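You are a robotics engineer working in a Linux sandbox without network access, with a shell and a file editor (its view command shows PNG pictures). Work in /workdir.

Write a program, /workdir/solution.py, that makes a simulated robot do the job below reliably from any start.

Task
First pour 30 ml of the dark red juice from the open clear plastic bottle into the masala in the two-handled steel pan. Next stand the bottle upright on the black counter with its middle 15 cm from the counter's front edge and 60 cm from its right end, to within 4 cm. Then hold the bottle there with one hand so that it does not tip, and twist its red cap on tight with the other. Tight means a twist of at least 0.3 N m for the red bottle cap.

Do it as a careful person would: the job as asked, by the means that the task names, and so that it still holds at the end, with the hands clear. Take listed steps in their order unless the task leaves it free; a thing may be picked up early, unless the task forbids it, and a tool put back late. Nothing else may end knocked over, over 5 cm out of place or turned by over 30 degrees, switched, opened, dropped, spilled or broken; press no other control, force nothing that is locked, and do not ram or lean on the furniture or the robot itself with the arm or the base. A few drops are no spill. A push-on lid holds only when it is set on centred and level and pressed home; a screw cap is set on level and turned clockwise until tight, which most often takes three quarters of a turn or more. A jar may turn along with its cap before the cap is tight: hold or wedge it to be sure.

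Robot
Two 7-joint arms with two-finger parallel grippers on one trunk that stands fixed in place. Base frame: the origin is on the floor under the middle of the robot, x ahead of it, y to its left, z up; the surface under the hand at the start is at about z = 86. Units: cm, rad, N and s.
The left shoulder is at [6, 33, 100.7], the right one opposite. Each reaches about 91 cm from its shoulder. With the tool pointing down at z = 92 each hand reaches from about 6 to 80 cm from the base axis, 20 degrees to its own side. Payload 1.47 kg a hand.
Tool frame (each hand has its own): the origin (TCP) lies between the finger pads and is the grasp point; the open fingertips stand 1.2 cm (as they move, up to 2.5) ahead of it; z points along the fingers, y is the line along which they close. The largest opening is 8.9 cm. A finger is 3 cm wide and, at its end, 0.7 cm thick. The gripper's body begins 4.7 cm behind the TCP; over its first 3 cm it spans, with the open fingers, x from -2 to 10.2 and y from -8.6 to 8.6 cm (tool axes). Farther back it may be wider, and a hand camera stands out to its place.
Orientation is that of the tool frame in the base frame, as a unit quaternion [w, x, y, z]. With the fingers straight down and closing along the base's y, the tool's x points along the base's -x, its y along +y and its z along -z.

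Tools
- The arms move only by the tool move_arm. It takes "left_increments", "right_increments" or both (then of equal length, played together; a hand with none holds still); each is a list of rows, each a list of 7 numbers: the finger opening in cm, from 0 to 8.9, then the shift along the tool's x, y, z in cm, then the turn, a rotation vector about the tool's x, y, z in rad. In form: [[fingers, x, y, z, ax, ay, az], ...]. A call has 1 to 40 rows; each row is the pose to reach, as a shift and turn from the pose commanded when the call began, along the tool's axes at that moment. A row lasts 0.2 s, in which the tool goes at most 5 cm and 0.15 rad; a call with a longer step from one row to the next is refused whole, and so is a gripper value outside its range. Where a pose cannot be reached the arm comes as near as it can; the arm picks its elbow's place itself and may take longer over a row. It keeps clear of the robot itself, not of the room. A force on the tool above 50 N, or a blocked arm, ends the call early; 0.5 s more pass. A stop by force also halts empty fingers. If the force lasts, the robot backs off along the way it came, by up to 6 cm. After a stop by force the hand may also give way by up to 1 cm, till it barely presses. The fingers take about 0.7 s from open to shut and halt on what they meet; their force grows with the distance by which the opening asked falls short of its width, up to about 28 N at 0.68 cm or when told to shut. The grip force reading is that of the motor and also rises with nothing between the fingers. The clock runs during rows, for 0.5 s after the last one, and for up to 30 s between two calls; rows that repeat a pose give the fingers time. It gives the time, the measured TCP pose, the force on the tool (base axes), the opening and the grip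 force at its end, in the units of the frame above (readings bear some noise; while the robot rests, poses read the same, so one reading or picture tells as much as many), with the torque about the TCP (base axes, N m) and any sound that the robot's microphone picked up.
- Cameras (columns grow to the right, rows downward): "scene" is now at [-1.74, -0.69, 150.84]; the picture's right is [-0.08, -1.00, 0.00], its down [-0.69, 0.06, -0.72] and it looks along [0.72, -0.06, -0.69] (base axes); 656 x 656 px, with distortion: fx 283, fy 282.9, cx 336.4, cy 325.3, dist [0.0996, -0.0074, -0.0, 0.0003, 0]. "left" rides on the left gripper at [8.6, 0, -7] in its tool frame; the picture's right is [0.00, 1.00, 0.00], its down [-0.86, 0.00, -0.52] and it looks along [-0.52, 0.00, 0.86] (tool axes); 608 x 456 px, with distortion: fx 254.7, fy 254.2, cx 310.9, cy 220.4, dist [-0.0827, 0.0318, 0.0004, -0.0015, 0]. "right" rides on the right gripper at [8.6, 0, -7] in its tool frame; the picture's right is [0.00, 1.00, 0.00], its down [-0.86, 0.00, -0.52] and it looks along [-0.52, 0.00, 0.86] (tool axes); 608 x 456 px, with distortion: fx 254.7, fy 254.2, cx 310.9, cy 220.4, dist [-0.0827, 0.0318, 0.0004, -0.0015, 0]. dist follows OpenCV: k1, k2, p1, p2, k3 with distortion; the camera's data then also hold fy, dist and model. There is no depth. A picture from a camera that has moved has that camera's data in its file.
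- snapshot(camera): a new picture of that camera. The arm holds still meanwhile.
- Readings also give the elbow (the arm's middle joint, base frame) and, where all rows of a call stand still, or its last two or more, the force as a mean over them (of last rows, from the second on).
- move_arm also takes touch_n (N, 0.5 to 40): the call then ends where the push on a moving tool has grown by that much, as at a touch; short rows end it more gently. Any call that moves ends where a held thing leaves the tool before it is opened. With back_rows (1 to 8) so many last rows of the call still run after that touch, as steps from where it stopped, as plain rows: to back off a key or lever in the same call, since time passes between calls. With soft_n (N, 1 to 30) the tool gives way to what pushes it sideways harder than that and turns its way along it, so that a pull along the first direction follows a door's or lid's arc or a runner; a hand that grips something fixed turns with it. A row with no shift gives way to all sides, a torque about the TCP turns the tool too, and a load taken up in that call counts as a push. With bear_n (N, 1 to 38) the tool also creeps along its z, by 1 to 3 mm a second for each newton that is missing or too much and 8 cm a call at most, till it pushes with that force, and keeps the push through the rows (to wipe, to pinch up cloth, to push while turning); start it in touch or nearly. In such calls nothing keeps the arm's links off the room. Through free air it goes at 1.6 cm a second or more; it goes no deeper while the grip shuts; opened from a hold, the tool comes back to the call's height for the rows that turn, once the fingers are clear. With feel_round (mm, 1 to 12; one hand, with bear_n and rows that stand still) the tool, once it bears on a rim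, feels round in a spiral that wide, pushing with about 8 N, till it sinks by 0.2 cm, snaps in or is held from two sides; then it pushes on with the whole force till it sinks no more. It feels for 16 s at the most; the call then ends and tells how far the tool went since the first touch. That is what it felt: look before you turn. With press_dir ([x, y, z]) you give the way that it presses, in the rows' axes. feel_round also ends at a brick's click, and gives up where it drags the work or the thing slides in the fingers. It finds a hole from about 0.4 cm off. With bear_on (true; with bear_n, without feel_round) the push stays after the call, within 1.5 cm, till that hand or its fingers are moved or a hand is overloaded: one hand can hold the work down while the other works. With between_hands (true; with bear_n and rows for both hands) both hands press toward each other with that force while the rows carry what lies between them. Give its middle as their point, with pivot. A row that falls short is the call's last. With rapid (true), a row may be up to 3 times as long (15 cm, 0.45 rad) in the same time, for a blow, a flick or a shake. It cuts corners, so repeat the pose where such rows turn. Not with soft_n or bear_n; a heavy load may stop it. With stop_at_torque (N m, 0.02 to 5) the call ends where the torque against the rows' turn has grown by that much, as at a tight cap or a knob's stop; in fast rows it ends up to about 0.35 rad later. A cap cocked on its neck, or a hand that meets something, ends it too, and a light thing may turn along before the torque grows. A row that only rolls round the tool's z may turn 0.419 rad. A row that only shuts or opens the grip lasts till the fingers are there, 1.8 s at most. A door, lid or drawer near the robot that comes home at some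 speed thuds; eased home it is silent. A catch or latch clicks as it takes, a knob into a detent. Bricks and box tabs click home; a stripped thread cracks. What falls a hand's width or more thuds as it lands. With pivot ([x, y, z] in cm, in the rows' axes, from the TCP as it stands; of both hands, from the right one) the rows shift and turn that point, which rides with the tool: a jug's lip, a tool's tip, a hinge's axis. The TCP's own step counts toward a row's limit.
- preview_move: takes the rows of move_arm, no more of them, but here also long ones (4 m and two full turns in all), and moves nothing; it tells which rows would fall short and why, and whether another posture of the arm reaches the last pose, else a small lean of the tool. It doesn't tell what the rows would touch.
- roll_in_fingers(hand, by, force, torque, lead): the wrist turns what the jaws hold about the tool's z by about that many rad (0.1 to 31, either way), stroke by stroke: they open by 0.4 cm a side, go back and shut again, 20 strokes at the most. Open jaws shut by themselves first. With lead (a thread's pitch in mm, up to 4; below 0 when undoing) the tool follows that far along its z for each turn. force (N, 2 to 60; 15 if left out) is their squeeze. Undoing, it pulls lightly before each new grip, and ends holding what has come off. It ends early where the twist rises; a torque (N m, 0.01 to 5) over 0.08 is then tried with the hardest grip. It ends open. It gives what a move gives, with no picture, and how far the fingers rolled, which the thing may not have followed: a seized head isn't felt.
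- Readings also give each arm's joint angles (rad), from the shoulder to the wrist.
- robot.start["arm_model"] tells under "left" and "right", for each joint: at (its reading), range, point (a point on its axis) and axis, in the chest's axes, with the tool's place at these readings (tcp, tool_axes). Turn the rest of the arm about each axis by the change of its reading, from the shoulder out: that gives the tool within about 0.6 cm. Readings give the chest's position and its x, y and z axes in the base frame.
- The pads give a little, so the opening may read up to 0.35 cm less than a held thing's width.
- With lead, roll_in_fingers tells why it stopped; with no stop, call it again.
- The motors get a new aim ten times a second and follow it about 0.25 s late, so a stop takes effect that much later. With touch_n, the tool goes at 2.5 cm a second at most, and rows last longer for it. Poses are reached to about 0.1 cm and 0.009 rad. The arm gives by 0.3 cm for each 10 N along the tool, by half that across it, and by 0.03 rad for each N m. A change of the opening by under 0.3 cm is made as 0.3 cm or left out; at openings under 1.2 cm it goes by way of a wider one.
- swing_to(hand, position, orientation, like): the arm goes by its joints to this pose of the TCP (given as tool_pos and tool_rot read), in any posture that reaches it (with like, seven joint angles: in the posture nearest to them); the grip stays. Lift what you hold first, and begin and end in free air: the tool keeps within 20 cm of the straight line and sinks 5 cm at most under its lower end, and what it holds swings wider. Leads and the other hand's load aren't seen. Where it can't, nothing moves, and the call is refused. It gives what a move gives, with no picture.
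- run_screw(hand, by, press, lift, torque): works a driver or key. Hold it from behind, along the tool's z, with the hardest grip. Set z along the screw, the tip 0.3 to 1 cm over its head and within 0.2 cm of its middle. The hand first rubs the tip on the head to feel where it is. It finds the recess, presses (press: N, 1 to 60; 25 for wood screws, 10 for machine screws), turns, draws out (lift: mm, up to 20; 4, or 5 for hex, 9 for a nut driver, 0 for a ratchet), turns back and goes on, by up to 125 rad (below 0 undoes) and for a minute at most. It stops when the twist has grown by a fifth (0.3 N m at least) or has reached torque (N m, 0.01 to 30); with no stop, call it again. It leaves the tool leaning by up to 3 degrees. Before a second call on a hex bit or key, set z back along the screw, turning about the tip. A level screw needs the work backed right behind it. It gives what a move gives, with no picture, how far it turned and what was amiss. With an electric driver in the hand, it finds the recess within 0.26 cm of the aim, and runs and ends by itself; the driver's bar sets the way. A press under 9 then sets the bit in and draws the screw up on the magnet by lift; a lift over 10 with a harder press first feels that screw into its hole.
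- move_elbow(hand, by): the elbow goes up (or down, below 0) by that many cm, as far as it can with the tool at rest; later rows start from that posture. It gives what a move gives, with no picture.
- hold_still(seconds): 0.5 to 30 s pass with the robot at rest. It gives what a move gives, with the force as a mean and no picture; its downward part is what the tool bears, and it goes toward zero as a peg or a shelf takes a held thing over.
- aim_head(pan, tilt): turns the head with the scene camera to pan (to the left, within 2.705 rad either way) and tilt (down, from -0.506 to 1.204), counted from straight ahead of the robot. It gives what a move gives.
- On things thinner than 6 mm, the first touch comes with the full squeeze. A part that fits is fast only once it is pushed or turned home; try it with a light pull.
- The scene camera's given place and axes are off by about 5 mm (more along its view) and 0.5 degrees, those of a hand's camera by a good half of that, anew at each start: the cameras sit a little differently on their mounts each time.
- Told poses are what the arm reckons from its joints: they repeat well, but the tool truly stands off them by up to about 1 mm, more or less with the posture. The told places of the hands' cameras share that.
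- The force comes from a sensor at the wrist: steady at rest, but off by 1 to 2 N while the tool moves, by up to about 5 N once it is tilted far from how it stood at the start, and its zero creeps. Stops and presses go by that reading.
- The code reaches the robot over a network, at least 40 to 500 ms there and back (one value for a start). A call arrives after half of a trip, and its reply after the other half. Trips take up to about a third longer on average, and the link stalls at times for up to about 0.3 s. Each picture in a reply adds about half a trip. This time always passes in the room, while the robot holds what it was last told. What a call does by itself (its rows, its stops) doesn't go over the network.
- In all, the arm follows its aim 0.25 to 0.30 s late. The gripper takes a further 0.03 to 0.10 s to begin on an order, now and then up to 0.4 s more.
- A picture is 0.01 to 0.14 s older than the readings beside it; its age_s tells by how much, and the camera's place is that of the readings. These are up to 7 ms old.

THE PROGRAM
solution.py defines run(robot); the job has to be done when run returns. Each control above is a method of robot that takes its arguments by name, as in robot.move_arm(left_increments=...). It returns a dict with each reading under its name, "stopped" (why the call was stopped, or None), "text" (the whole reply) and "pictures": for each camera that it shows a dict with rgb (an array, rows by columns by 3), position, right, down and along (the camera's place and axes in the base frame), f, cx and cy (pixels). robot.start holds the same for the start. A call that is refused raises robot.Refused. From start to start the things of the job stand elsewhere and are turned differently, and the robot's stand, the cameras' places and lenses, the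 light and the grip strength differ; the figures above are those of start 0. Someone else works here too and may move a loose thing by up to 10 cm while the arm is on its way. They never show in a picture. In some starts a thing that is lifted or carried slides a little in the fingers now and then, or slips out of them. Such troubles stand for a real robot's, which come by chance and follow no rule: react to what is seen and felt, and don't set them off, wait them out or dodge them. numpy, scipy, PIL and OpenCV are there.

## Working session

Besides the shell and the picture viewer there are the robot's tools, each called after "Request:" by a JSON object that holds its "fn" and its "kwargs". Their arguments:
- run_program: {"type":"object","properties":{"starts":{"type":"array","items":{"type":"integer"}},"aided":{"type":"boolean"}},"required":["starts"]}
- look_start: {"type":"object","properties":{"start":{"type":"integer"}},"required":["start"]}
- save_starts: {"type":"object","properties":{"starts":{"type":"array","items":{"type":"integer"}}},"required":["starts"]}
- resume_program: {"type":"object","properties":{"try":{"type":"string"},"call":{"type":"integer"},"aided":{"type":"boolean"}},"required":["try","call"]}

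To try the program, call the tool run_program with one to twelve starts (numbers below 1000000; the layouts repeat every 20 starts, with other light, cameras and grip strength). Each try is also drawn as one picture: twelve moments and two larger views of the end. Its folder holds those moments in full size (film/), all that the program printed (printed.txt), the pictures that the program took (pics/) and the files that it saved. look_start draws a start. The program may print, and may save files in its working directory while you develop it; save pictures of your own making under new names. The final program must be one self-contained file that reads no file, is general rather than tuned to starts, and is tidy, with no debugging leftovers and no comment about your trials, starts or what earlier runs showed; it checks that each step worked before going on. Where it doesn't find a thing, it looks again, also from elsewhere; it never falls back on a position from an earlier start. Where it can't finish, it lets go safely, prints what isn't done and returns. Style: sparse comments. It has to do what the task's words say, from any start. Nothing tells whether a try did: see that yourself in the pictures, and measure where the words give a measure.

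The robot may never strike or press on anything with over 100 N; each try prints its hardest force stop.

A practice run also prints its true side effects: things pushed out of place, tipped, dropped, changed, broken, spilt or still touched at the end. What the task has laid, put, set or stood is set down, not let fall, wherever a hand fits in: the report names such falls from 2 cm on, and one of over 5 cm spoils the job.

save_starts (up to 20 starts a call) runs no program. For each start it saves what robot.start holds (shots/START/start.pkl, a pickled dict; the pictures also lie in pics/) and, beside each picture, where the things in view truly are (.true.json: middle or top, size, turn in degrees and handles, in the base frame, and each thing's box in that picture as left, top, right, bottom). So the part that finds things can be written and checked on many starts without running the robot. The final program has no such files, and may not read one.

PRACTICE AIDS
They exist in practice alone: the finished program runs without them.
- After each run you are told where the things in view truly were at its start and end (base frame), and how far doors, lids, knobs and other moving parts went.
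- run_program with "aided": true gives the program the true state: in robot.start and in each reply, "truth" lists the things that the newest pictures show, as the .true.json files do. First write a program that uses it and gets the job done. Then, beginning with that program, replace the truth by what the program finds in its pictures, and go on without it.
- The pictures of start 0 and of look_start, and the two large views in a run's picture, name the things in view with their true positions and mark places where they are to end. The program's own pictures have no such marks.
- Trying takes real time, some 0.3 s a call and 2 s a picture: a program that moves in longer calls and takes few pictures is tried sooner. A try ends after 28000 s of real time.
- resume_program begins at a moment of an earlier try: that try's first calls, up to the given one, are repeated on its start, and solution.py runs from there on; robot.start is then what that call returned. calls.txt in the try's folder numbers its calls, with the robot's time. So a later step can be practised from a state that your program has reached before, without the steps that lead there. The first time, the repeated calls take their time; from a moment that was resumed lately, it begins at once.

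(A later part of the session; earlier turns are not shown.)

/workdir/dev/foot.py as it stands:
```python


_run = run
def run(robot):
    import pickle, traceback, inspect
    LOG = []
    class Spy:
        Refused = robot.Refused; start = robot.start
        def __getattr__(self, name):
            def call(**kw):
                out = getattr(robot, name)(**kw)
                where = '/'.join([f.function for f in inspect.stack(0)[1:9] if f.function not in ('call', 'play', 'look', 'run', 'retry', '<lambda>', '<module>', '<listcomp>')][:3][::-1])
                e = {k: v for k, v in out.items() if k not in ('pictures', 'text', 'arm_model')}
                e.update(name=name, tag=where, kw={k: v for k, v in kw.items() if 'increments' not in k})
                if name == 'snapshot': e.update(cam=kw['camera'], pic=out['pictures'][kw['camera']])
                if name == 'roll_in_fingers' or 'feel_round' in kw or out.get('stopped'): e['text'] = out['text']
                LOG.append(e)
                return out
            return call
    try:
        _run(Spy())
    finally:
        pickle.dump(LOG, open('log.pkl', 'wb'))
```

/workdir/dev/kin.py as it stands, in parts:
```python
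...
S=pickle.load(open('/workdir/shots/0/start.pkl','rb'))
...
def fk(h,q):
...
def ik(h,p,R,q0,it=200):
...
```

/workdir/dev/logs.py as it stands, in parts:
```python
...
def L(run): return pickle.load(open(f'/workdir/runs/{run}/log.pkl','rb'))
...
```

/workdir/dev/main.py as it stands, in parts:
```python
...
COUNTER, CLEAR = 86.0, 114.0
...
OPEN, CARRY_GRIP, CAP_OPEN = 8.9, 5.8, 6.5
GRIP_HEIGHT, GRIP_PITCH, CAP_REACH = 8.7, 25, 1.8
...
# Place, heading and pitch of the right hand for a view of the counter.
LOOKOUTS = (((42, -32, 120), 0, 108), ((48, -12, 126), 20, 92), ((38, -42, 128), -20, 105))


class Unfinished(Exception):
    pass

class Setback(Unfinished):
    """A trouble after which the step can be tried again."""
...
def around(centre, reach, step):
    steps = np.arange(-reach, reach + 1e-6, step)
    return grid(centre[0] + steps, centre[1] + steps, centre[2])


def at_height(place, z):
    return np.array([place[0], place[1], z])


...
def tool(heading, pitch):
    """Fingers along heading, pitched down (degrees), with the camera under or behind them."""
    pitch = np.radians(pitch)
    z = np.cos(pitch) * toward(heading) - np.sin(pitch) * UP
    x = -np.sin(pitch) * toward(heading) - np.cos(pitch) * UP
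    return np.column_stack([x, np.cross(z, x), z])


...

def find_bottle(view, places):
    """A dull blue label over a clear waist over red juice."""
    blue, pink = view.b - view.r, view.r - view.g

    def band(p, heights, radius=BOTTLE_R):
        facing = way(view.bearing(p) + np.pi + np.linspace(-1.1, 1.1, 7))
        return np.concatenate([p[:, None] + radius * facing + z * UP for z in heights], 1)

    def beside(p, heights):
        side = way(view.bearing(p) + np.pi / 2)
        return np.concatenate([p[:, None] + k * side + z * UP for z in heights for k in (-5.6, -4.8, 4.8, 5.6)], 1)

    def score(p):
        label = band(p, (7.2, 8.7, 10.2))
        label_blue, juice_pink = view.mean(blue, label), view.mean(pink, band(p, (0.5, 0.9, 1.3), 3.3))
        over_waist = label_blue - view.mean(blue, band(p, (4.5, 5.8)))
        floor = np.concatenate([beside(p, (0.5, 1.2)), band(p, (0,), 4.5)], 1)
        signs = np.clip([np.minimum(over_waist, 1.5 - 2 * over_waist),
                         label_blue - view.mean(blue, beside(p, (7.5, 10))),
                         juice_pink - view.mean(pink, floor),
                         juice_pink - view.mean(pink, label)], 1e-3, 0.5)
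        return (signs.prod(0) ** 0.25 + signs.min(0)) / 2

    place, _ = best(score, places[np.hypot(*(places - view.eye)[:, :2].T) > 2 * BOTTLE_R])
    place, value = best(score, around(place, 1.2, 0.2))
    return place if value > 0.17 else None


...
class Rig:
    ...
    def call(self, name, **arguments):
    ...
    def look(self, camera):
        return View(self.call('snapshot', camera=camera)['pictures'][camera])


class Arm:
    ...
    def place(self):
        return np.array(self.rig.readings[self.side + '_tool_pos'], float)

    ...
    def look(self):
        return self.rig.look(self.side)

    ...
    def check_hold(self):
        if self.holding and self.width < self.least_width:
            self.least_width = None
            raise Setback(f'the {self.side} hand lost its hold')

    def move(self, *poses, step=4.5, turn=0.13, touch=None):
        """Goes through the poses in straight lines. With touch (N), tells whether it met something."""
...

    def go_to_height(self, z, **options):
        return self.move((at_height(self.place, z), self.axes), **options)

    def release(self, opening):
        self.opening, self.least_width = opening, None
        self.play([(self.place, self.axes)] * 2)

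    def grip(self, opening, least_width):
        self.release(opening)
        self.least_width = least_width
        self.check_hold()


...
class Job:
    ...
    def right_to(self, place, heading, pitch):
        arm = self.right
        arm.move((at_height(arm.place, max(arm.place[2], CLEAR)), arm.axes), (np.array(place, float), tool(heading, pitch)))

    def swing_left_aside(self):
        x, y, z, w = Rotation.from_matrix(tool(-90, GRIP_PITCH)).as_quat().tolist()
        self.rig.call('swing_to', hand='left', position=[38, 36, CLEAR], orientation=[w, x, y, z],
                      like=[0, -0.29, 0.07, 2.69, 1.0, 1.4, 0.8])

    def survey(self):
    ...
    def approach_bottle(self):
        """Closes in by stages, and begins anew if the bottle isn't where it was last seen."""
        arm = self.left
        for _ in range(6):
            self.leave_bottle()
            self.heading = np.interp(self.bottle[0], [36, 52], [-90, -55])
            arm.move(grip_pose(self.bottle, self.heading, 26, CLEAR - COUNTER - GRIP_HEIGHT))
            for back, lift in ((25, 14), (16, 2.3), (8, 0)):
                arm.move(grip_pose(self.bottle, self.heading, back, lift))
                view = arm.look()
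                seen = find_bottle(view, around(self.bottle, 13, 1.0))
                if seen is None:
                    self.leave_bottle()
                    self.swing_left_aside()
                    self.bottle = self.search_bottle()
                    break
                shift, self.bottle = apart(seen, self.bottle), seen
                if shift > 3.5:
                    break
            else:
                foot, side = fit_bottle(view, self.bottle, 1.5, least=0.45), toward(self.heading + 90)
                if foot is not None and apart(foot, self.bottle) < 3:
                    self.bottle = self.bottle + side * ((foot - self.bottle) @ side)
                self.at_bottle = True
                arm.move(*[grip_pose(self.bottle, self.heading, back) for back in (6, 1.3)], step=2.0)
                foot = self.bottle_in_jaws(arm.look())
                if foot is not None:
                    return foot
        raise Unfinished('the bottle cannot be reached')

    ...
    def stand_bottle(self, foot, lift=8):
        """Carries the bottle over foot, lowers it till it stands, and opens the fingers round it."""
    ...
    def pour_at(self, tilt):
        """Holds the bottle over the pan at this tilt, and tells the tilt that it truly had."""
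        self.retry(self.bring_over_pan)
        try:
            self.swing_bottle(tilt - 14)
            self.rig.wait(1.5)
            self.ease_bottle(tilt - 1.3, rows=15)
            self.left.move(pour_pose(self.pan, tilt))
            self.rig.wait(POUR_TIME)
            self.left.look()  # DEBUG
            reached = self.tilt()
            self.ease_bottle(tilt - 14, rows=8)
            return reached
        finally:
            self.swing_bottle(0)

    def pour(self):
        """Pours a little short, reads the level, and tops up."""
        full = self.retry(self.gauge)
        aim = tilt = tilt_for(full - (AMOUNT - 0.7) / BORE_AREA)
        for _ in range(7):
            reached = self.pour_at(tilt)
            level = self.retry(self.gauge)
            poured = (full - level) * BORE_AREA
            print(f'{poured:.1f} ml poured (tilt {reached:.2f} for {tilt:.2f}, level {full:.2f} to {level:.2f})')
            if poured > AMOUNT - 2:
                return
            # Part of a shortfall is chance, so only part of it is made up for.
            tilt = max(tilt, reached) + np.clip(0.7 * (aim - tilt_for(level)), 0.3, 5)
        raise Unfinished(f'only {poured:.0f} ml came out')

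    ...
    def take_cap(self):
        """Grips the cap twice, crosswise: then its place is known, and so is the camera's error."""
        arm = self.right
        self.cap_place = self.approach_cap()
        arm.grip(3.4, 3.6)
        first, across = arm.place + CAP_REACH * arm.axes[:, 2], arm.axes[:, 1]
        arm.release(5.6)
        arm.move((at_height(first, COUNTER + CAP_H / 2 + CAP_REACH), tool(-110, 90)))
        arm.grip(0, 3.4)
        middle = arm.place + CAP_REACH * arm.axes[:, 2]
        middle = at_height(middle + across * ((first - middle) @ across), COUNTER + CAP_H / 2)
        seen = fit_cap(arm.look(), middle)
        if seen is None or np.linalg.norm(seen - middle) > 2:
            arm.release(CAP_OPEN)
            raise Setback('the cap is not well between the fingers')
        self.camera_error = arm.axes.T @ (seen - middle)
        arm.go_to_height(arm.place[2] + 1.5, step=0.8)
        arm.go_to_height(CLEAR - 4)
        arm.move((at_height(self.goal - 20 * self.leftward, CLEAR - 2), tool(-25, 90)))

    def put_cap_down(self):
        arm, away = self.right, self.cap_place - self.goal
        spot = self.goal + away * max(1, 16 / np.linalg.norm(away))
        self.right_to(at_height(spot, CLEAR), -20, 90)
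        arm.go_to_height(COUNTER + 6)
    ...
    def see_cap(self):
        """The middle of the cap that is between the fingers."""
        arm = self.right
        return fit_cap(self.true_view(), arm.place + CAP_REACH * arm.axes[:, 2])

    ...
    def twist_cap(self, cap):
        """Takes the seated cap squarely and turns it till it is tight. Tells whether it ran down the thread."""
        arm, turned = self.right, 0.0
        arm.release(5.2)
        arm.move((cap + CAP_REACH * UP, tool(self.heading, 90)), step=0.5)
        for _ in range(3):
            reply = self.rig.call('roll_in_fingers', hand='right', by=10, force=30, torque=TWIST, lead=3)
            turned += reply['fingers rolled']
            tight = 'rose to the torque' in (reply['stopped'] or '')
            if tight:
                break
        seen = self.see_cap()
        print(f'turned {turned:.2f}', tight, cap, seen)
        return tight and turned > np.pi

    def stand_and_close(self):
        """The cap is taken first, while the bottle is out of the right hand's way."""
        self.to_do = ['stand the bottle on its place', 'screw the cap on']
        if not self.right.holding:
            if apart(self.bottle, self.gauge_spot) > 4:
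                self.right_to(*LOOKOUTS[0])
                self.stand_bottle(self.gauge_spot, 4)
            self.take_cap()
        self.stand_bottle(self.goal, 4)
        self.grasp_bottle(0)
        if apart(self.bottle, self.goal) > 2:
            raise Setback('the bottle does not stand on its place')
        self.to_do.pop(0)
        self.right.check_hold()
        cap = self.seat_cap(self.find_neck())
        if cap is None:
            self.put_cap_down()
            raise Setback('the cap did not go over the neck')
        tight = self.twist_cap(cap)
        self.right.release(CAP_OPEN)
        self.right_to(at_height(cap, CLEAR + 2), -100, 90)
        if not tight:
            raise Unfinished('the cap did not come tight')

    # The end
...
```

```bash
cd /workdir/dev; cat > j2.py <<'E'
import sys,glob,os
from logs import *
from kin import S
np.set_printoptions(suppress=True,precision=2,linewidth=200)
print(np.array(S['arm_model']['right']['range']).T)
for d in sorted(glob.glob('../runs/017*')+glob.glob('../runs/012*')):
    run=os.path.basename(d); log=L(run)
    w=[e for e in log if 'right_joint angles' in e and e['tag'].endswith('take_cap/move')][-1]
    r=[e for e in log if e['name']=='roll_in_fingers'][-1]
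    Q=np.array([e['right_joint angles'] for e in log if 'right_joint angles' in e])
    QL=np.array([e['left_joint angles'] for e in log if 'left_joint angles' in e])
    print(run[4:].ljust(10),np.array(w['right_joint angles']),np.array(r['right_joint angles']),np.round(r['right_tool_pos'][:2]),np.abs(Q).max(0)[[0,2,6]])
    print('      L',QL.min(0),QL.max(0))
E
python j2.py
```

```text
[[-3.05 -2.02 -3.05 -0.05 -3.05 -1.66 -3.05]
 [ 3.05  2.06  3.05  3.16  3.05  3.11  3.05]]
start101   [ 2.01 -0.82 -1.    1.79 -0.69  1.81 -1.7 ] [ 2.7  -0.46 -1.69  1.68 -0.46  1.41  1.24] [44.  2.] [2.95 1.69 2.4 ]
      L [-0.33 -0.7  -0.47  1.68 -0.22  0.72 -2.45] [1.14 0.41 0.25 2.78 1.92 1.99 2.6 ]
start1010  [ 1.35 -0.58 -0.87  1.89 -0.43  1.65 -2.17] [ 0.94 -0.08 -0.36  1.93 -0.03  1.29  0.73] [45. -9.] [2.   1.48 3.06]
      L [-0.19 -0.56 -0.49  1.5  -0.08  0.5  -2.47] [1.04 0.43 0.44 2.77 2.17 1.98 2.54]
start1111  [ 1.85 -0.85 -0.95  1.83 -0.69  1.82 -1.8 ] [ 1.42  0.   -0.76  1.84 -0.01  1.29  0.89] [44. -3.] [2.56 1.55 3.06]
      L [-0.33 -0.65 -0.5   1.54 -0.07  0.62 -2.54] [0.83 0.46 0.35 2.83 2.05 1.98 2.62]
start1212  [ 1.77 -0.52 -1.15  1.72 -0.47  1.64 -2.07] [ 2.61 -0.46 -1.71  1.67 -0.47  1.41  1.11] [48. -2.] [2.86 1.95 3.06]
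      L [-0.23 -0.63 -0.69  1.67 -0.41  0.65 -2.46] [1.42 0.52 0.27 2.72 1.95 2.01 2.63]
start202   [ 1.86 -0.56 -1.19  1.69 -0.52  1.67 -2.02] [ 2.67 -0.51 -1.74  1.63 -0.51  1.44  1.14] [49. -2.] [2.93 1.89 3.06]
      L [-0.22 -0.49 -0.52  1.45 -0.13  0.65 -2.51] [1.05 0.57 0.28 2.75 1.93 1.98 2.66]
start303   [ 1.26 -0.71 -0.71  2.01 -0.44  1.69 -2.09] [ 0.78 -0.21 -0.13  2.06 -0.02  1.28  0.82] [40. -8.] [1.99 1.39 3.06]
      L [-0.33 -0.73 -0.49  1.72 -0.23  0.49 -2.42] [1.18 0.28 0.47 2.79 2.28 1.98 2.54]
start404   [ 1.64 -0.52 -1.14  1.72 -0.47  1.65 -2.2 ] [ 2.4  -0.41 -1.63  1.74 -0.41  1.38  1.  ] [49. -7.] [2.65 1.86 3.07]
      L [-0.19 -0.58 -0.49  1.68 -0.05  0.52 -2.48] [0.86 0.51 0.4  2.69 2.03 1.98 2.61]
start505   [ 1.67 -0.55 -1.15  1.72 -0.49  1.66 -2.16] [ 2.38 -0.41 -1.62  1.75 -0.41  1.39  1.01] [49. -8.] [2.63 1.82 3.07]
      L [-0.31 -0.7  -0.49  1.67 -0.21  0.54 -2.41] [1.22 0.52 0.37 2.8  2.02 1.98 2.63]
start606   [ 1.83 -0.81 -0.96  1.83 -0.65  1.79 -1.83] [ 2.44 -0.35 -1.58  1.79 -0.35  1.37  1.1 ] [44. -3.] [2.71 1.58 2.48]
      L [-0.43 -0.79 -0.5   1.87 -0.29  0.62 -2.37] [1.22 0.38 0.36 2.82 2.04 1.98 2.58]
start707   [ 1.93 -0.7  -1.03  1.78 -0.6   1.74 -1.79] [ 2.77 -0.5  -1.73  1.64 -0.48  1.44  1.24] [44.  3.] [3.   1.81 2.49]
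      L [-0.31 -0.79 -0.69  1.83 -0.5   0.74 -2.36] [1.49 0.38 0.23 2.77 1.9  1.98 2.61]
start808   [ 1.96 -0.71 -1.16  1.66 -0.65  1.77 -1.93] [ 2.66 -0.53 -1.73  1.61 -0.52  1.45  1.13] [49. -3.] [2.9  1.74 2.47]
      L [-0.32 -0.65 -0.5   1.61 -0.25  0.65 -2.39] [1.2  0.57 0.3  2.8  1.94 1.98 2.7 ]
start909   [ 1.85 -0.57 -1.18  1.69 -0.52  1.67 -2.03] [ 2.62 -0.62 -1.61  1.63 -0.64  1.49  0.56] [49. -3.] [2.91 1.89 3.06]
      L [-0.35 -0.75 -0.49  1.63 -0.12  0.64 -2.5 ] [0.94 0.55 0.33 2.76 1.97 1.99 2.63]
start1313  [ 1.99 -0.76 -1.03  1.77 -0.65  1.77 -1.75] [ 2.75 -0.47 -1.72  1.66 -0.48  1.43  1.28] [44.  2.] [2.98 1.72 2.44]
      L [-0.23 -0.69 -0.59  1.83 -0.3   0.74 -2.61] [1.06 0.43 0.2  2.77 1.9  2.03 2.61]
start1414  [ 1.67 -0.98 -0.79  1.98 -0.67  1.89 -1.8 ] [ 0.98 -0.22 -0.29  2.07 -0.07  1.28  0.86] [39. -8.] [2.26 1.48 3.05]
      L [-0.22 -0.77 -0.51  1.9  -0.2   0.5  -2.43] [1.11 0.25 0.55 2.83 2.27 1.98 2.48]
start1515  [ 1.76 -0.87 -0.94  1.85 -0.69  1.83 -1.89] [ 1.18 -0.07 -0.56  1.91 -0.03  1.29  0.8 ] [44. -7.] [2.4  1.4  3.06]
      L [-0.36 -0.81 -0.5   1.47 -0.11  0.52 -2.47] [1.12 0.36 0.48 2.83 2.13 1.98 2.52]
start1616  [ 1.35 -0.57 -0.84  1.9  -0.42  1.64 -2.15] [ 0.98 -0.08 -0.36  1.93 -0.04  1.28  0.81] [44. -7.] [2.04 1.41 3.06]
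      L [-0.27 -0.66 -0.5   1.73 -0.09  0.53 -2.5 ] [0.91 0.37 0.43 2.85 2.15 2.01 2.53]
start1717  [ 1.44 -0.51 -0.87  1.87 -0.38  1.62 -2.09] [ 1.49  0.05 -0.83  1.8   0.04  1.31  0.81] [44. -2.] [2.04 1.54 3.07]
      L [-0.25 -0.69 -0.52  1.53 -0.05  0.65 -2.49] [0.9  0.37 0.46 2.81 2.05 1.98 2.57]
start1818  [ 2.31  0.15 -2.05  1.67  0.13  1.54 -2.45] [ 2.92 -0.67 -1.76  1.46 -0.65  1.53  1.29] [48.  4.] [3.07 2.06 3.06]
      L [-0.39 -0.56 -0.5   1.64 -0.19  0.77 -2.52] [0.99 0.56 0.2  2.67 1.82 1.98 2.69]
start1919  [ 1.68 -0.64 -0.97  1.83 -0.51  1.69 -1.96] [ 2.41 -0.32 -1.55  1.81 -0.33  1.34  1.07] [44. -2.] [2.71 1.77 2.65]
      L [-0.19 -0.66 -0.51  1.49 -0.17  0.64 -2.44] [1.24 0.36 0.37 2.73 2.02 1.98 2.56]
start2020  [ 1.9  -0.87 -0.96  1.82 -0.7   1.84 -1.77] [ 2.42 -0.34 -1.55  1.81 -0.35  1.34  1.13] [44. -2.] [2.7  1.55 2.42]
      L [-0.21 -0.67 -0.52  1.75 -0.23  0.63 -2.38] [1.27 0.38 0.3  2.74 2.03 1.98 2.58]
start2121  [ 1.44 -0.38 -0.84  1.83 -0.28  1.57 -2.07] [ 1.82  0.3  -1.25  1.69  0.3   1.36  0.68] [44.  2.] [1.82 1.49 3.06]
      L [-0.34 -0.7  -0.66  1.78 -0.35  0.74 -2.51] [1.29 0.43 0.25 2.78 1.91 1.98 2.63]
start2222  [ 2.38  0.18 -2.25  1.71  0.14  1.54 -2.58] [ 2.63 -0.49 -1.73  1.64 -0.48  1.43  1.13] [49. -3.] [2.88 2.25 3.06]
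      L [-0.21 -0.55 -0.52  1.63 -0.27  0.66 -2.35] [1.32 0.55 0.28 2.73 1.96 1.99 2.63]
start2323  [ 1.23 -0.69 -0.7   2.01 -0.43  1.68 -2.09] [ 0.78 -0.21 -0.11  2.07 -0.02  1.28  0.84] [39. -7.] [1.98 1.39 3.05]
      L [-0.33 -0.74 -0.51  1.67 -0.16  0.5  -2.47] [1.08 0.25 0.53 2.77 2.27 1.98 2.51]
start2424  [ 1.69 -0.58 -1.13  1.72 -0.52  1.67 -2.14] [ 2.43 -0.42 -1.65  1.72 -0.42  1.4   1.02] [49. -7.] [2.65 1.81 2.92]
      L [-0.22 -0.61 -0.5   1.55 -0.07  0.54 -2.52] [0.87 0.58 0.43 2.75 2.02 1.99 2.63]
```

```bash
cd /workdir/dev; cat > k2.py <<'E'
from kin import *
import main
np.set_printoptions(suppress=True,precision=2,linewidth=200)
def follow(q,p0,R0,p1,R1,n=20):
    sp=Rot.from_matrix(R0.T@R1).as_rotvec()
    for k in np.arange(1,n+1)/n:
        q=ik('right',p0+k*(p1-p0),R0@Rot.from_rotvec(k*sp).as_matrix(),q)
        if q is None: return None
    return q
for like in ([1.0,0.1,-0.5,1.8,0.05,1.5,-2.2],[0.5,0.2,0.0,1.8,0.0,1.5,-2.2],[0.8,0.4,-0.4,1.8,0.2,1.5,-2.2]):
  print('like',like)
  for g in ([39,-9],[50,-9],[39,4],[50,4]):
    w=np.array([g[0],g[1]-20,112.]); R=main.tool(-25,90)
    q=ik('right',w,R,like); print(g,q,fk('right',q)[2][3])
    p=w
    for p1,hd in (([*g,109.],20),([*g,109.],-70),([*g,104.],-70),([*g,104.],-190),([*g,116.],-190)):
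        p1=np.array(p1); R1=main.tool(hd,90); q=follow(q,p,R,p1,R1); p,R=p1,R1
        if q is None: print('   fail'); break
        if hd in (20,-190): print('      ',p1,hd,q,fk('right',q)[2][3])
E
python k2.py
```

```text
like [1.0, 0.1, -0.5, 1.8, 0.05, 1.5, -2.2]
[39, -9] [ 0.91 -0.59 -0.54  2.04 -0.29  1.62 -2.27] [  0.48 -44.48 127.6 ]
       [ 39.  -9. 109.] 20 [ 1.24 -0.28 -0.52  1.93 -0.14  1.45 -2.74] [  7.28 -37.33 130.12]
       [ 39.  -9. 104.] -190 [ 0.81 -0.24 -0.16  2.08 -0.04  1.3   0.84] [  5.19 -35.06 130.38]
       [ 39.  -9. 116.] -190 [ 0.81 -0.19 -0.16  1.69 -0.03  1.64  0.83] [  6.22 -33.96 130.45]
[50, -9] [ 0.87 -0.15 -0.71  1.72 -0.1   1.53 -2.53] [  8.37 -35.47 130.27]
       [ 50.  -9. 109.] 20 [ 1.03  0.1  -0.57  1.59  0.05  1.47 -3.03] [ 12.14 -28.22 129.43]
       [ 50.  -9. 104.] -190 [ 1.2   0.1  -0.74  1.74  0.07  1.33  0.62] [ 11.73 -27.98 129.48]
       [ 50.  -9. 116.] -190 [ 1.14  0.19 -0.76  1.31  0.13  1.7   0.58] [ 13.12 -26.08 128.76]
[39, 4] [ 1.05 -0.39 -0.44  1.94 -0.16  1.55 -2.07] [  4.55 -40.01 129.59]
       [ 39.   4. 109.] 20 [ 1.23  0.07 -0.41  1.61  0.03  1.46 -2.67] [ 10.23 -27.25 129.6 ]
       [ 39.   4. 104.] -190 [ 1.34  0.06 -0.51  1.77  0.03  1.32  0.99] [  9.98 -27.34 129.65]
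       [ 39.   4. 116.] -190 [ 1.31  0.14 -0.53  1.33  0.07  1.69  0.97] [ 10.77 -25.4  129.08]
[50, 4] [ 0.95 -0.01 -0.58  1.61 -0.    1.54 -2.33] [ 10.78 -31.25 130.03]
       [ 50.   4. 109.] 20 [ 0.99  0.4  -0.41  1.2   0.15  1.58 -2.88] [ 16.42 -20.94 125.84]
       [ 50.   4. 104.] -190 [ 1.4   0.51 -0.97  1.37  0.41  1.47  0.62] [ 13.17 -17.22 124.9 ]
       [ 50.   4. 116.] -190 [ 1.08  0.64 -0.89  0.72  0.52  1.93  0.67] [ 19.12 -17.17 122.22]
like [0.5, 0.2, 0.0, 1.8, 0.0, 1.5, -2.2]
[39, -9] [ 0.36 -0.48 -0.17  2.05 -0.08  1.57 -2.5 ] [ -2.11 -37.   129.06]
       [ 39.  -9. 109.] 20 [ 0.63 -0.24 -0.    1.94 -0.    1.44 -2.86] [  4.58 -34.04 130.41]
       [ 39.  -9. 104.] -190 [ 0.24 -0.26  0.34  2.08  0.09  1.3   0.73] [  2.99 -31.93 130.29]
       [ 39.  -9. 116.] -190 [ 0.23 -0.2   0.34  1.69  0.07  1.65  0.74] [  4.54 -31.57 130.4 ]
[50, -9] [ 0.3  -0.11 -0.2   1.72 -0.02  1.53 -2.6 ] [  8.08 -33.42 130.39]
       [ 50.  -9. 109.] 20 [ 0.5   0.08 -0.01  1.59  0.    1.47 -2.99] [ 12.72 -29.32 129.46]
       [ 50.  -9. 104.] -190 [ 0.61  0.07 -0.12  1.74  0.01  1.32  0.67] [ 12.39 -29.26 129.53]
       [ 50.  -9. 116.] -190 [ 0.61  0.15 -0.12  1.31  0.02  1.69  0.66] [ 14.09 -28.17 128.94]
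[39, 4] [ 0.49 -0.34 -0.01  1.95 -0.    1.54 -2.23] [  1.64 -35.39 130.05]
       [ 39.   4. 109.] 20 [ 0.69  0.06  0.16  1.61 -0.01  1.46 -2.64] [ 10.91 -27.86 129.61]
       [ 39.   4. 104.] -190 [ 0.78  0.06  0.07  1.77 -0.    1.32  1.02] [ 10.64 -27.94 129.66]
       [ 39.   4. 116.] -190 [ 0.78  0.12  0.07  1.34 -0.01  1.68  1.02] [ 12.   -26.55 129.13]
[50, 4] [ 0.43 -0.01 -0.06  1.61 -0.    1.54 -2.34] [ 10.75 -31.17 130.03]
       [ 50.   4. 109.] 20 [ 0.61  0.38  0.13  1.2  -0.05  1.57 -2.76] [ 18.45 -23.52 126.02]
       [ 50.   4. 104.] -190 [ 0.95  0.36 -0.32  1.39  0.11  1.41  0.8 ] [ 16.03 -21.79 126.39]
       [ 50.   4. 116.] -190 [ 0.85  0.54 -0.32  0.74  0.17  1.87  0.8 ] [ 20.01 -19.45 123.2 ]
like [0.8, 0.4, -0.4, 1.8, 0.2, 1.5, -2.2]
[39, -9] [ 0.8  -0.55 -0.47  2.04 -0.24  1.6  -2.32] [ -0.28 -42.82 128.09]
       [ 39.  -9. 109.] 20 [ 1.11 -0.26 -0.41  1.94 -0.1   1.45 -2.77] [  6.56 -36.53 130.25]
       [ 39.  -9. 104.] -190 [ 0.7  -0.24 -0.06  2.08 -0.02  1.3   0.82] [  4.75 -34.48 130.4 ]
       [ 39.  -9. 116.] -190 [ 0.7  -0.19 -0.06  1.69 -0.01  1.64  0.81] [  5.88 -33.52 130.46]
[50, -9] [ 0.74 -0.13 -0.59  1.72 -0.07  1.53 -2.55] [  8.28 -34.9  130.32]
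       [ 50.  -9. 109.] 20 [ 0.92  0.09 -0.44  1.59  0.04  1.47 -3.02] [ 12.29 -28.51 129.45]
       [ 50.  -9. 104.] -190 [ 1.06  0.09 -0.59  1.74  0.05  1.32  0.64] [ 11.93 -28.38 129.5 ]
       [ 50.  -9. 116.] -190 [ 1.02  0.17 -0.6   1.31  0.1   1.69  0.61] [ 13.39 -26.72 128.84]
[39, 4] [ 0.94 -0.37 -0.36  1.95 -0.13  1.55 -2.1 ] [  3.87 -39.07 129.76]
       [ 39.   4. 109.] 20 [ 1.13  0.07 -0.3   1.61  0.02  1.46 -2.66] [ 10.38 -27.38 129.6 ]
       [ 39.   4. 104.] -190 [ 1.22  0.06 -0.39  1.77  0.02  1.32  1.  ] [ 10.14 -27.49 129.66]
       [ 39.   4. 116.] -190 [ 1.2   0.13 -0.4   1.34  0.05  1.68  0.98] [ 11.05 -25.68 129.11]
[50, 4] [ 0.84 -0.01 -0.47  1.61 -0.    1.54 -2.33] [ 10.77 -31.23 130.03]
       [ 50.   4. 109.] 20 [ 0.91  0.39 -0.3   1.2   0.11  1.57 -2.86] [ 16.82 -21.5  125.93]
       [ 50.   4. 104.] -190 [ 1.31  0.45 -0.83  1.38  0.33  1.45  0.67] [ 13.85 -18.48 125.47]
       [ 50.   4. 116.] -190 [ 1.04  0.61 -0.77  0.73  0.44  1.92  0.7 ] [ 19.23 -17.66 122.51]
```

```bash
cd /workdir/dev; ls ../runs/017_start1818; for d in ../runs/012_* ../runs/017_*; do echo $d $(grep -h -E "turned|Once|Stopped|While" $d/printed.txt | cut -c1-150); done; cat ../runs/017_start1818/printed.txt; cat ev.py
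```

```text
calls.txt
film
film.png
log.pkl
pics
printed.txt
solution.py
../runs/012_start101 turned 5.93 True [ 44.11261615 1.71138337 102.10652535] [ 44.02778483 1.61667237 101.72658959]
../runs/012_start1010 turned 5.83 True [ 44.85077157 -8.90179491 102.15791035] [ 45.00060078 -8.83158691 101.7129498 ]
../runs/012_start1111 turned 6.11 True [ 44.58637123 -3.14731345 102.17099078] [ 44.19517804 -3.32446006 101.7919365 ]
../runs/012_start1212 turned 6.09 True [ 47.94297995 -2.47181579 102.14139186] [ 47.90130716 -2.65123793 101.80946323]
../runs/012_start202 turned 6.09 True [ 49.01569622 -2.26234852 102.0897889 ] [ 48.89040335 -2.10303699 101.71232125]
../runs/012_start303 turned 6.13 True [ 39.59764726 -8.03866923 102.08110159] [ 39.29094981 -8.13034139 101.72697929]
../runs/012_start404 turned 5.83 True [ 48.91741295 -7.3629059 102.18236795] [ 49.10467927 -7.37670727 101.77140611]
../runs/012_start505 turned 5.81 True [ 49.12095022 -7.83784452 102.15491494] [ 49.14652903 -7.87829948 101.77119014]
../runs/012_start606 turned 6.11 True [ 44.3657961 -2.627889 102.08713729] [ 44.18401875 -2.54680863 101.80127412]
../runs/012_start707 turned 5.93 True [ 44.29505555 2.38957746 102.04045146] [ 44.2351293 2.45798542 101.68897313]
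../runs/012_start808 turned 6.11 True [ 49.32823637 -2.81203598 102.09563381] [ 49.1140706 -2.63459864 101.72491401]
../runs/012_start909 turned 8.29 True [ 49.07522336 -2.44327965 102.06188543] [ 48.81872139 -2.53989495 101.69827872]
../runs/017_start1313 turned 5.92 True [ 44.25517714 1.9591463 102.12492484] [ 44.21177594 2.26105153 101.7208676 ]
../runs/017_start1414 turned 6.11 True [ 39.26754132 -7.97898914 102.07737161] [ 39.27244877 -7.83430138 101.7482198 ]
../runs/017_start1515 turned 6.07 True [ 43.99149397 -6.73856897 102.14715186] [ 44.22949466 -6.56616308 101.76549757]
../runs/017_start1616 turned 6.11 True [ 43.57500891 -7.02853263 102.15690327] [ 43.63356989 -7.18337975 101.77284415]
../runs/017_start1717 turned 6.49 True [ 44.09764362 -2.31669972 102.06583578] [ 43.87122906 -2.29198362 101.74840045]
../runs/017_start1818 turned 5.92 True [ 48.12104472 3.87621962 102.12599919] [ 48.05846439 3.72645439 101.75335931] Stopped, as the right hand cannot reach [ 48. 4. 116.]. Not done: screw the cap on. While drawing back: the right hand cannot reach [ 42. -32. 120.].
../runs/017_start1919 turned 6.11 True [ 44.20111117 -2.3299477 102.13791524] [ 44.00476665 -2.44453037 101.75662498]
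../runs/017_start2020 turned 6.11 True [ 44.10099498 -2.30894637 102.04779868] [ 44.06086613 -2.12086636 101.7184104 ]
../runs/017_start2121 turned 6.34 True [ 43.82661612 1.569604 102.12215423] [ 43.94621517 1.40981139 101.7555174 ]
../runs/017_start2222 turned 6.07 True [ 48.50992109 -2.71108908 102.15311154] [ 48.61837869 -2.51823616 101.79235692]
../runs/017_start2323 turned 6.06 True [ 39.13479497 -7.50326902 102.15770157] [ 39.31405807 -7.53497621 101.78114887]
../runs/017_start2424 turned 5.83 True [ 49.02866363 -7.41996459 102.10332096] [ 49.21823726 -7.26481165 101.72826576]
29.5 ml poured (tilt 101.54 for 101.18, level 1.58 to 0.82)
turned 5.92 True [ 48.12104472   3.87621962 102.12599919] [ 48.05846439   3.72645439 101.75335931]
Stopped, as the right hand cannot reach [ 48.   4. 116.]. Not done: screw the cap on.
While drawing back: the right hand cannot reach [ 42. -32. 120.].
import sys,glob,os
from logs import *
from scipy.spatial.transform import Rotation
def ax(q): return Rotation.from_quat([*q[1:],q[0]]).as_matrix()
for p in sorted(glob.glob(f'/workdir/runs/{sys.argv[1]}*')):
    run=os.path.basename(p); log=L(run); prev={}; out=[]
    for i,e in enumerate(log):
        if 'left_tool_pos' in e: last=e
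        if 'truth' not in e or 'pic' not in e: continue
        for t in e['truth']:
            c=np.array(t.get('centre',t.get('top',[0,0,0]))); n=t['name']
            if n in prev and np.linalg.norm(c-prev[n])>0.35: out.append(f"{i}:{n.split()[-1]}{np.round(c-prev[n],1).tolist()}")
            prev[n]=c
    print(run,' '.join(out))
```

```bash
cd /workdir/dev; cat > j3.py <<'E'
import sys,glob,os
from logs import *
np.set_printoptions(suppress=True,precision=1,linewidth=200)
for d in sorted(sum([glob.glob(f'../runs/{a}*') for a in sys.argv[1:]],[])):
    run=os.path.basename(d); log=L(run)
    n=lambda t:sum(1 for e in log if e['name']=='snapshot' and t in e['tag'])
    r=[e for e in log if e['name']=='roll_in_fingers']
    print(run[4:].ljust(10),'bottle',n('approach_bottle'),'cap',n('approach_cap'),'pan',n('search_pan'),'seat',n('seat_cap'),'feel',sum('feel_round' in e['kw'] for e in log),'neck',n('find_neck'),'t',[e['time'] for e in log if 'time' in e][-1], len(r))
E
python j3.py 012 017; python - <<'E'
import sys; sys.path.insert(0,'/workdir/dev')
from logs import *
log=L('017_start1818')
print([e for e in log if e['name']=='roll_in_fingers'][0]['text'][:900])
E
```

```text
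start101   bottle 4 cap 3 pan 2 seat 2 feel 0 neck 2 t 175.9 1
start1010  bottle 4 cap 3 pan 2 seat 2 feel 1 neck 3 t 179.3 1
start1111  bottle 4 cap 3 pan 3 seat 2 feel 1 neck 2 t 238.8 1
start1212  bottle 4 cap 3 pan 2 seat 2 feel 0 neck 3 t 183.5 1
start202   bottle 4 cap 3 pan 2 seat 2 feel 1 neck 2 t 212.9 1
start303   bottle 4 cap 3 pan 4 seat 2 feel 1 neck 3 t 246.5 1
start404   bottle 4 cap 3 pan 2 seat 2 feel 1 neck 3 t 178.5 1
start505   bottle 4 cap 3 pan 4 seat 2 feel 0 neck 2 t 251.0 1
start606   bottle 4 cap 3 pan 2 seat 2 feel 1 neck 2 t 178.6 1
start707   bottle 4 cap 3 pan 2 seat 2 feel 0 neck 2 t 201.4 1
start808   bottle 4 cap 3 pan 3 seat 2 feel 1 neck 2 t 257.8 1
start909   bottle 4 cap 3 pan 3 seat 2 feel 1 neck 2 t 254.4 1
start1313  bottle 4 cap 3 pan 2 seat 2 feel 0 neck 2 t 180.2 1
start1414  bottle 4 cap 3 pan 2 seat 2 feel 0 neck 2 t 206.5 1
start1515  bottle 4 cap 3 pan 2 seat 2 feel 1 neck 2 t 193.4 1
start1616  bottle 4 cap 3 pan 2 seat 2 feel 0 neck 3 t 209.4 1
start1717  bottle 4 cap 3 pan 2 seat 2 feel 1 neck 3 t 203.3 1
start1818  bottle 4 cap 3 pan 2 seat 2 feel 1 neck 3 t 183.9 1
start1919  bottle 4 cap 3 pan 2 seat 2 feel 1 neck 2 t 186.2 1
start2020  bottle 4 cap 3 pan 2 seat 2 feel 0 neck 2 t 195.9 1
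start2121  bottle 4 cap 3 pan 3 seat 2 feel 1 neck 2 t 280.4 1
start2222  bottle 4 cap 3 pan 2 seat 2 feel 0 neck 2 t 187.5 1
start2323  bottle 4 cap 3 pan 2 seat 2 feel 1 neck 3 t 182.3 1
start2424  bottle 20 cap 3 pan 2 seat 2 feel 1 neck 3 t 277.8 1
time: 173.0
left_tool_pos: [48.1, 3.88, 94.73]
left_tool_rot: [0.441, 0.484, 0.69, -0.309]
left_ft_force: [0.2, 0.6, -0.5]
left_mean force: [-0.1, 0.31, -0.25]
left_torque: [-0.08, -0.06, -0.01]
left_gripper_width: 5.89
left_gripper_force: 20.7
left_joint angles: [0.185, -0.052, 0.192, 2.461, 1.82, 0.78, 0.796]
left_elbow: [9.39, 31.3, 130.21]
right_tool_pos: [48.12, 3.81, 103.56]
right_tool_rot: [-0.003, 0.997, -0.081, 0.002]
right_ft_force: [0.4, -0.3, 0.6]
right_mean force: [0.49, -0.1, 0.55]
right_torque: [0.04, 0.04, 0.0]
right_gripper_width: 5.84
right_gripper_force: 0.1
right_joint angles: [2.915, -0.667, -1.765, 1.459, -0.654, 1.532, 1.286]
right_elbow: [25.6, -32.2, 123.1]
chest position: [-0.0, -0.01, 100.7]
chest axes: [[1.0, 0.0, 0.0], [0.0, 1.0, 0.0], [0.0, 0.0, 1.0]]
head pan, tilt: [0.0, 0.799]
fingers rolled: 5.917
strokes: 4
stopped: the twist at the wrist rose to the to
```

```bash
cd /workdir/dev; cp main.py main_v3.py; python - <<'E'
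s=open('main.py').read()
def rep(a,b):
    global s
    assert s.count(a)==1,(s.count(a),a)
    s=s.replace(a,b)
rep('''LOOKOUTS = (((42, -32, 120), 0, 108), ((48, -12, 126), 20, 92), ((38, -42, 128), -20, 105))
''','''LOOKOUTS = (((42, -32, 120), 0, 108), ((48, -12, 126), 20, 92), ((38, -42, 128), -20, 105))

# Joint angles that leave each arm room for its work.
POSTURES = {'left': [0, -0.29, 0.07, 2.69, 1.0, 1.4, 0.8], 'right': [0.6, -0.1, -0.1, 1.8, 0, 1.5, -2.3]}
''')
rep('def find_bottle(view, places):','def find_bottle(view, places, least=0.16):')
rep('return place if value > 0.17 else None','return place if value > least else None')
rep('''    def go_to_height(self, z, **options):''','''    def swing(self, place, axes):
        x, y, z, w = Rotation.from_matrix(axes).as_quat().tolist()
        self.rig.call('swing_to', hand=self.side, position=np.array(place, float).tolist(), orientation=[w, x, y, z],
                      like=POSTURES[self.side])
        self.check_hold()

    def go_to_height(self, z, **options):''')
rep('''        x, y, z, w = Rotation.from_matrix(tool(-90, GRIP_PITCH)).as_quat().tolist()
        self.rig.call('swing_to', hand='left', position=[38, 36, CLEAR], orientation=[w, x, y, z],
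                      like=[0, -0.29, 0.07, 2.69, 1.0, 1.4, 0.8])
''','''        self.left.swing((38, 36, CLEAR), tool(-90, GRIP_PITCH))
''')
rep('for back, lift in ((25, 14), (16, 2.3), (8, 0)):','for back, lift, least in ((25, 14, 0.18), (16, 2.3, 0.16), (8, 0, 0.1)):')
rep('seen = find_bottle(view, around(self.bottle, 13, 1.0))','seen = find_bottle(view, around(self.bottle, 13, 1.0), least)')
rep('''            self.left.look()  # DEBUG
''','')
rep('''print(f'{poured:.1f} ml poured (tilt {reached:.2f} for {tilt:.2f}, level {full:.2f} to {level:.2f})')''','''print(f'{poured:.1f} ml poured.')''')
rep('''        arm.go_to_height(arm.place[2] + 1.5, step=0.8)
        arm.go_to_height(CLEAR - 4)
        arm.move((at_height(self.goal - 20 * self.leftward, CLEAR - 2), tool(-25, 90)))
''','''        arm.go_to_height(arm.place[2] + 1.5, step=0.8)

    def hold_cap_ready(self):
        arm, pose = self.right, (at_height(self.goal - 20 * self.leftward, CLEAR - 2), tool(-25, 90))
        arm.go_to_height(CLEAR - 4)
        arm.move(pose)
        arm.swing(*pose)
''')
rep('''        seen = self.see_cap()
        print(f'turned {turned:.2f}', tight, cap, seen)
        return tight and turned > np.pi
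''','''        seen = self.see_cap()
        sunk = seen is not None and seen[2] < cap[2] - 0.25
        return tight and (turned > 1.2 * np.pi or sunk)

    def undo_cap(self):
        arm = self.right
        self.rig.call('roll_in_fingers', hand='right', by=-9, force=30, lead=-3)
        arm.grip(0, 3.4)
        arm.move((arm.place, tool(self.heading, 90)))
        arm.go_to_height(arm.place[2] + 3, step=0.4, touch=5)
''')
rep('''            self.take_cap()
        self.stand_bottle(self.goal, 4)
''','''            self.take_cap()
        self.hold_cap_ready()
        self.stand_bottle(self.goal, 4)
''')
rep('''        tight = self.twist_cap(cap)
        self.right.release(CAP_OPEN)
        self.right_to(at_height(cap, CLEAR + 2), -100, 90)
        if not tight:
            raise Unfinished('the cap did not come tight')
''','''        if not self.twist_cap(cap):
            self.undo_cap()
            raise Setback('the cap did not run down the thread')
''')
rep('''        self.right.release(CAP_OPEN)
        self.right_to(*LOOKOUTS[0])

    def clear_left''','''        self.right.release(CAP_OPEN)
        self.right_to(*LOOKOUTS[2])

    def clear_left''')
open('main.py','w').write(s)
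E
grep -n "roll_in\|twist" ../runs/017_start1818/calls.txt | cut -c1-200; sed -n 68,74p ../runs/017_start1818/calls.txt | cut -c1-150
```

```text
100:100 173.0 s roll_in_fingers
68 102.7 s snapshot
69 103.9 s move_arm
70 105.5 s move_arm
71 108.6 s move_arm
72 108.7 s snapshot
73 109.8 s move_arm
74 111.8 s move_arm
```

```bash
cd /workdir/dev; python - <<'E'
s=open('main.py').read()
def rep(a,b):
    global s
    assert s.count(a)==1,(s.count(a),a)
    s=s.replace(a,b)
rep('''        arm.move((arm.place, tool(self.heading, 90)))
        arm.go_to_height(arm.place[2] + 3, step=0.4, touch=5)
''','''        if arm.go_to_height(arm.place[2] + 3, step=0.4, touch=5):
            arm.release(CAP_OPEN)
            raise Unfinished('the cap is stuck on the neck')
''')
rep('''        self.right_to(*LOOKOUTS[2])
''','''        self.right_to(at_height(self.right.place, CLEAR), -100, 90)
        self.right_to(*LOOKOUTS[0])
''')
open('main.py','w').write(s)
E
cat e9.py
# test build: the first twist is declared a failure so that the undo path runs
cat > t_undo.py <<'E'

_twist = Job.twist_cap
def _twist_once(self, cap):
    ok = _twist(self, cap)
    print('twist', ok)
    first = not hasattr(self, 'twisted'); self.twisted = True
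    return ok and not first
Job.twist_cap = _twist_once
E
cat main.py t_undo.py foot.py > ../solution.py
```

```text
def run(robot):
    job = Job(robot); arm = job.left
    foot = np.array([43.95, 10.4, 86])
    for back in (2.5, 2.0, 1.5, 1.0, 0.6, 0.2, -0.2, -0.6, 1.0):
        arm.move(grip_pose(foot, -70, back), step=1)
        job.rig.wait(1)
        r = robot.snapshot(camera='left'); v = View(r['pictures']['left'])
        f = fit_bottle(v, foot, 2.1, True)
        t = [x for x in r['truth'] if x['name'] == 'clear bottle'][0]
        print(back, arm.place, f.round(2), juice_level(v, f), t['centre'], t['tilt'], t['foot_top_z'], job.rig.readings['left_ft_force'])
```

Request:
{"fn": "run_program", "kwargs": {"starts": [1818,2424,1414]}}

```text
start 1818: the program ran to its end; ended at 178 s after 104 calls; force stops 0; side effects: none; picture: runs/018_start1818/film.png
truly, at the start (base frame, cm): clear bottle middle [48.6, 17.8, 94.1], turned 127.0 degrees; kadai pan middle [77.4, 26.0, 90.8], turned -90.0 degrees; granite counter top [48.0, 25.0, 86.0], turned -90.0 degrees; red bottle cap middle [48.0, -12.0, 86.9], turned -90.0 degrees; garam masala cup middle [68.5, -0.8, 88.5], turned -90.0 degrees; cumin cup middle [66.3, 5.1, 88.5], turned -90.0 degrees; spice box lid middle [67.6, -20.1, 87.4], turned -90.0 degrees
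truly, at the end (base frame, cm): clear bottle middle [47.7, 17.1, 94.1], turned 125.0 degrees; kadai pan middle [77.4, 26.0, 90.8], turned -90.0 degrees; granite counter top [48.0, 25.0, 86.0], turned -90.0 degrees; red bottle cap middle [48.2, -13.0, 86.9], turned 6.0 degrees; cumin cup middle [66.3, 5.0, 88.5], turned -90.0 degrees; mustard cup middle [70.2, 9.9, 88.5], turned -90.0 degrees; cucumber middle [66.6, -38.7, 87.7], turned -83.0 degrees; spice box lid middle [67.6, -20.1, 87.4], turned -90.0 degrees; chilli cup middle [72.4, 4.1, 88.5], turned -90.0 degrees; round spice box middle [72.4, 4.1, 89.0], turned -90.0 degrees; garam masala cup middle [68.5, -0.8, 88.5], turned -90.0 degrees; coriander cup middle [76.3, 8.9, 88.5], turned -90.0 degrees
27.7 ml poured.
32.0 ml poured.
Stopped, as swing_to was refused: it found no way there; nothing moved. Not done: stand the bottle on its place, screw the cap on.

start 2424: the program ran to its end; ended at 338 s after 143 calls; force stops 0; side effects: none; picture: runs/018_start2424/film.png
truly, at the start (base frame, cm): clear bottle middle [36.7, -7.2, 94.1], turned -88.0 degrees; kadai pan middle [77.4, 16.0, 90.8], turned -90.0 degrees; granite counter top [48.0, 15.0, 86.0], turned -90.0 degrees; red bottle cap middle [48.0, -22.0, 86.9], turned -90.0 degrees
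truly, at the end (base frame, cm): clear bottle middle [48.9, -7.3, 94.1], turned -64.0 degrees; kadai pan middle [77.4, 16.0, 90.8], turned -90.0 degrees; granite counter top [48.0, 15.0, 86.0], turned -90.0 degrees; red bottle cap middle [48.9, -7.3, 101.8], turned -91.0 degrees; cumin cup middle [66.3, -5.0, 88.5], turned -90.0 degrees; mustard cup middle [70.2, -0.1, 88.5], turned -90.0 degrees; garam masala cup middle [68.5, -10.8, 88.5], turned -90.0 degrees; chilli cup middle [72.4, -5.9, 88.5], turned -90.0 degrees; round spice box middle [72.4, -5.9, 89.0], turned -90.0 degrees; coriander cup middle [76.3, -1.1, 88.5], turned -90.0 degrees; black pepper cup middle [74.6, -11.8, 88.4], turned -90.0 degrees; spice spoon middle [78.7, -8.1, 90.7], turned -110.0 degrees; spice box lid middle [67.6, -30.1, 87.4], turned -90.0 degrees; turmeric cup middle [78.5, -6.9, 88.5], turned -90.0 degrees; cucumber middle [66.6, -48.7, 87.7], turned -83.0 degrees
30.6 ml poured.
twist True
Once more, as the cap did not run down the thread.
twist True

start 1414: the program ran to its end; ended at 317 s after 140 calls; force stops 0; side effects: none; picture: runs/018_start1414/film.png
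truly, at the start (base frame, cm): clear bottle middle [32.8, 3.3, 94.1], turned 12.0 degrees; kadai pan middle [67.4, 16.0, 90.8], turned -90.0 degrees; granite counter top [38.0, 15.0, 86.0], turned -90.0 degrees; red bottle cap middle [38.0, -22.0, 86.9], turned -90.0 degrees; cumin cup middle [56.3, -5.0, 88.5], turned -90.0 degrees; garam masala cup middle [58.5, -10.8, 88.5], turned -90.0 degrees; chilli cup middle [62.4, -5.9, 88.5], turned -90.0 degrees; mustard cup middle [60.2, -0.1, 88.5], turned -90.0 degrees; round spice box middle [62.4, -5.9, 89.0], turned -90.0 degrees; black pepper cup middle [64.6, -11.7, 88.4], turned -90.0 degrees; spice box lid middle [57.6, -30.1, 87.4], turned -90.0 degrees; spice spoon middle [68.7, -8.1, 90.7], turned -110.0 degrees; coriander cup middle [66.3, -1.1, 88.5], turned -90.0 degrees; turmeric cup middle [68.5, -6.9, 88.5], turned -90.0 degrees
truly, at the end (base frame, cm): clear bottle middle [39.2, -7.9, 94.1], turned 35.0 degrees; kadai pan middle [67.4, 16.0, 90.8], turned -90.0 degrees; granite counter top [38.0, 15.0, 86.0], turned -90.0 degrees; red bottle cap middle [39.2, -7.9, 101.8], turned -95.0 degrees; cumin cup middle [56.3, -5.0, 88.5], turned -90.0 degrees; mustard cup middle [60.2, -0.1, 88.5], turned -90.0 degrees; spice box lid middle [57.6, -30.1, 87.4], turned -90.0 degrees; garam masala cup middle [58.5, -10.8, 88.5], turned -90.0 degrees; chilli cup middle [62.4, -5.9, 88.5], turned -90.0 degrees; round spice box middle [62.4, -5.9, 89.0], turned -90.0 degrees; cucumber middle [56.6, -48.7, 87.7], turned -83.0 degrees; coriander cup middle [66.3, -1.1, 88.5], turned -90.0 degrees; black pepper cup middle [64.6, -11.7, 88.4], turned -90.0 degrees; spice spoon middle [68.7, -8.1, 90.7], turned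 -110.0 degrees; turmeric cup middle [68.5, -6.9, 88.5], turned -90.0 degrees; yellow bottle cap middle [82.3, -27.0, 105.7], turned -15.0 degrees
30.8 ml poured.
twist True
Once more, as the cap did not run down the thread.
twist True
```

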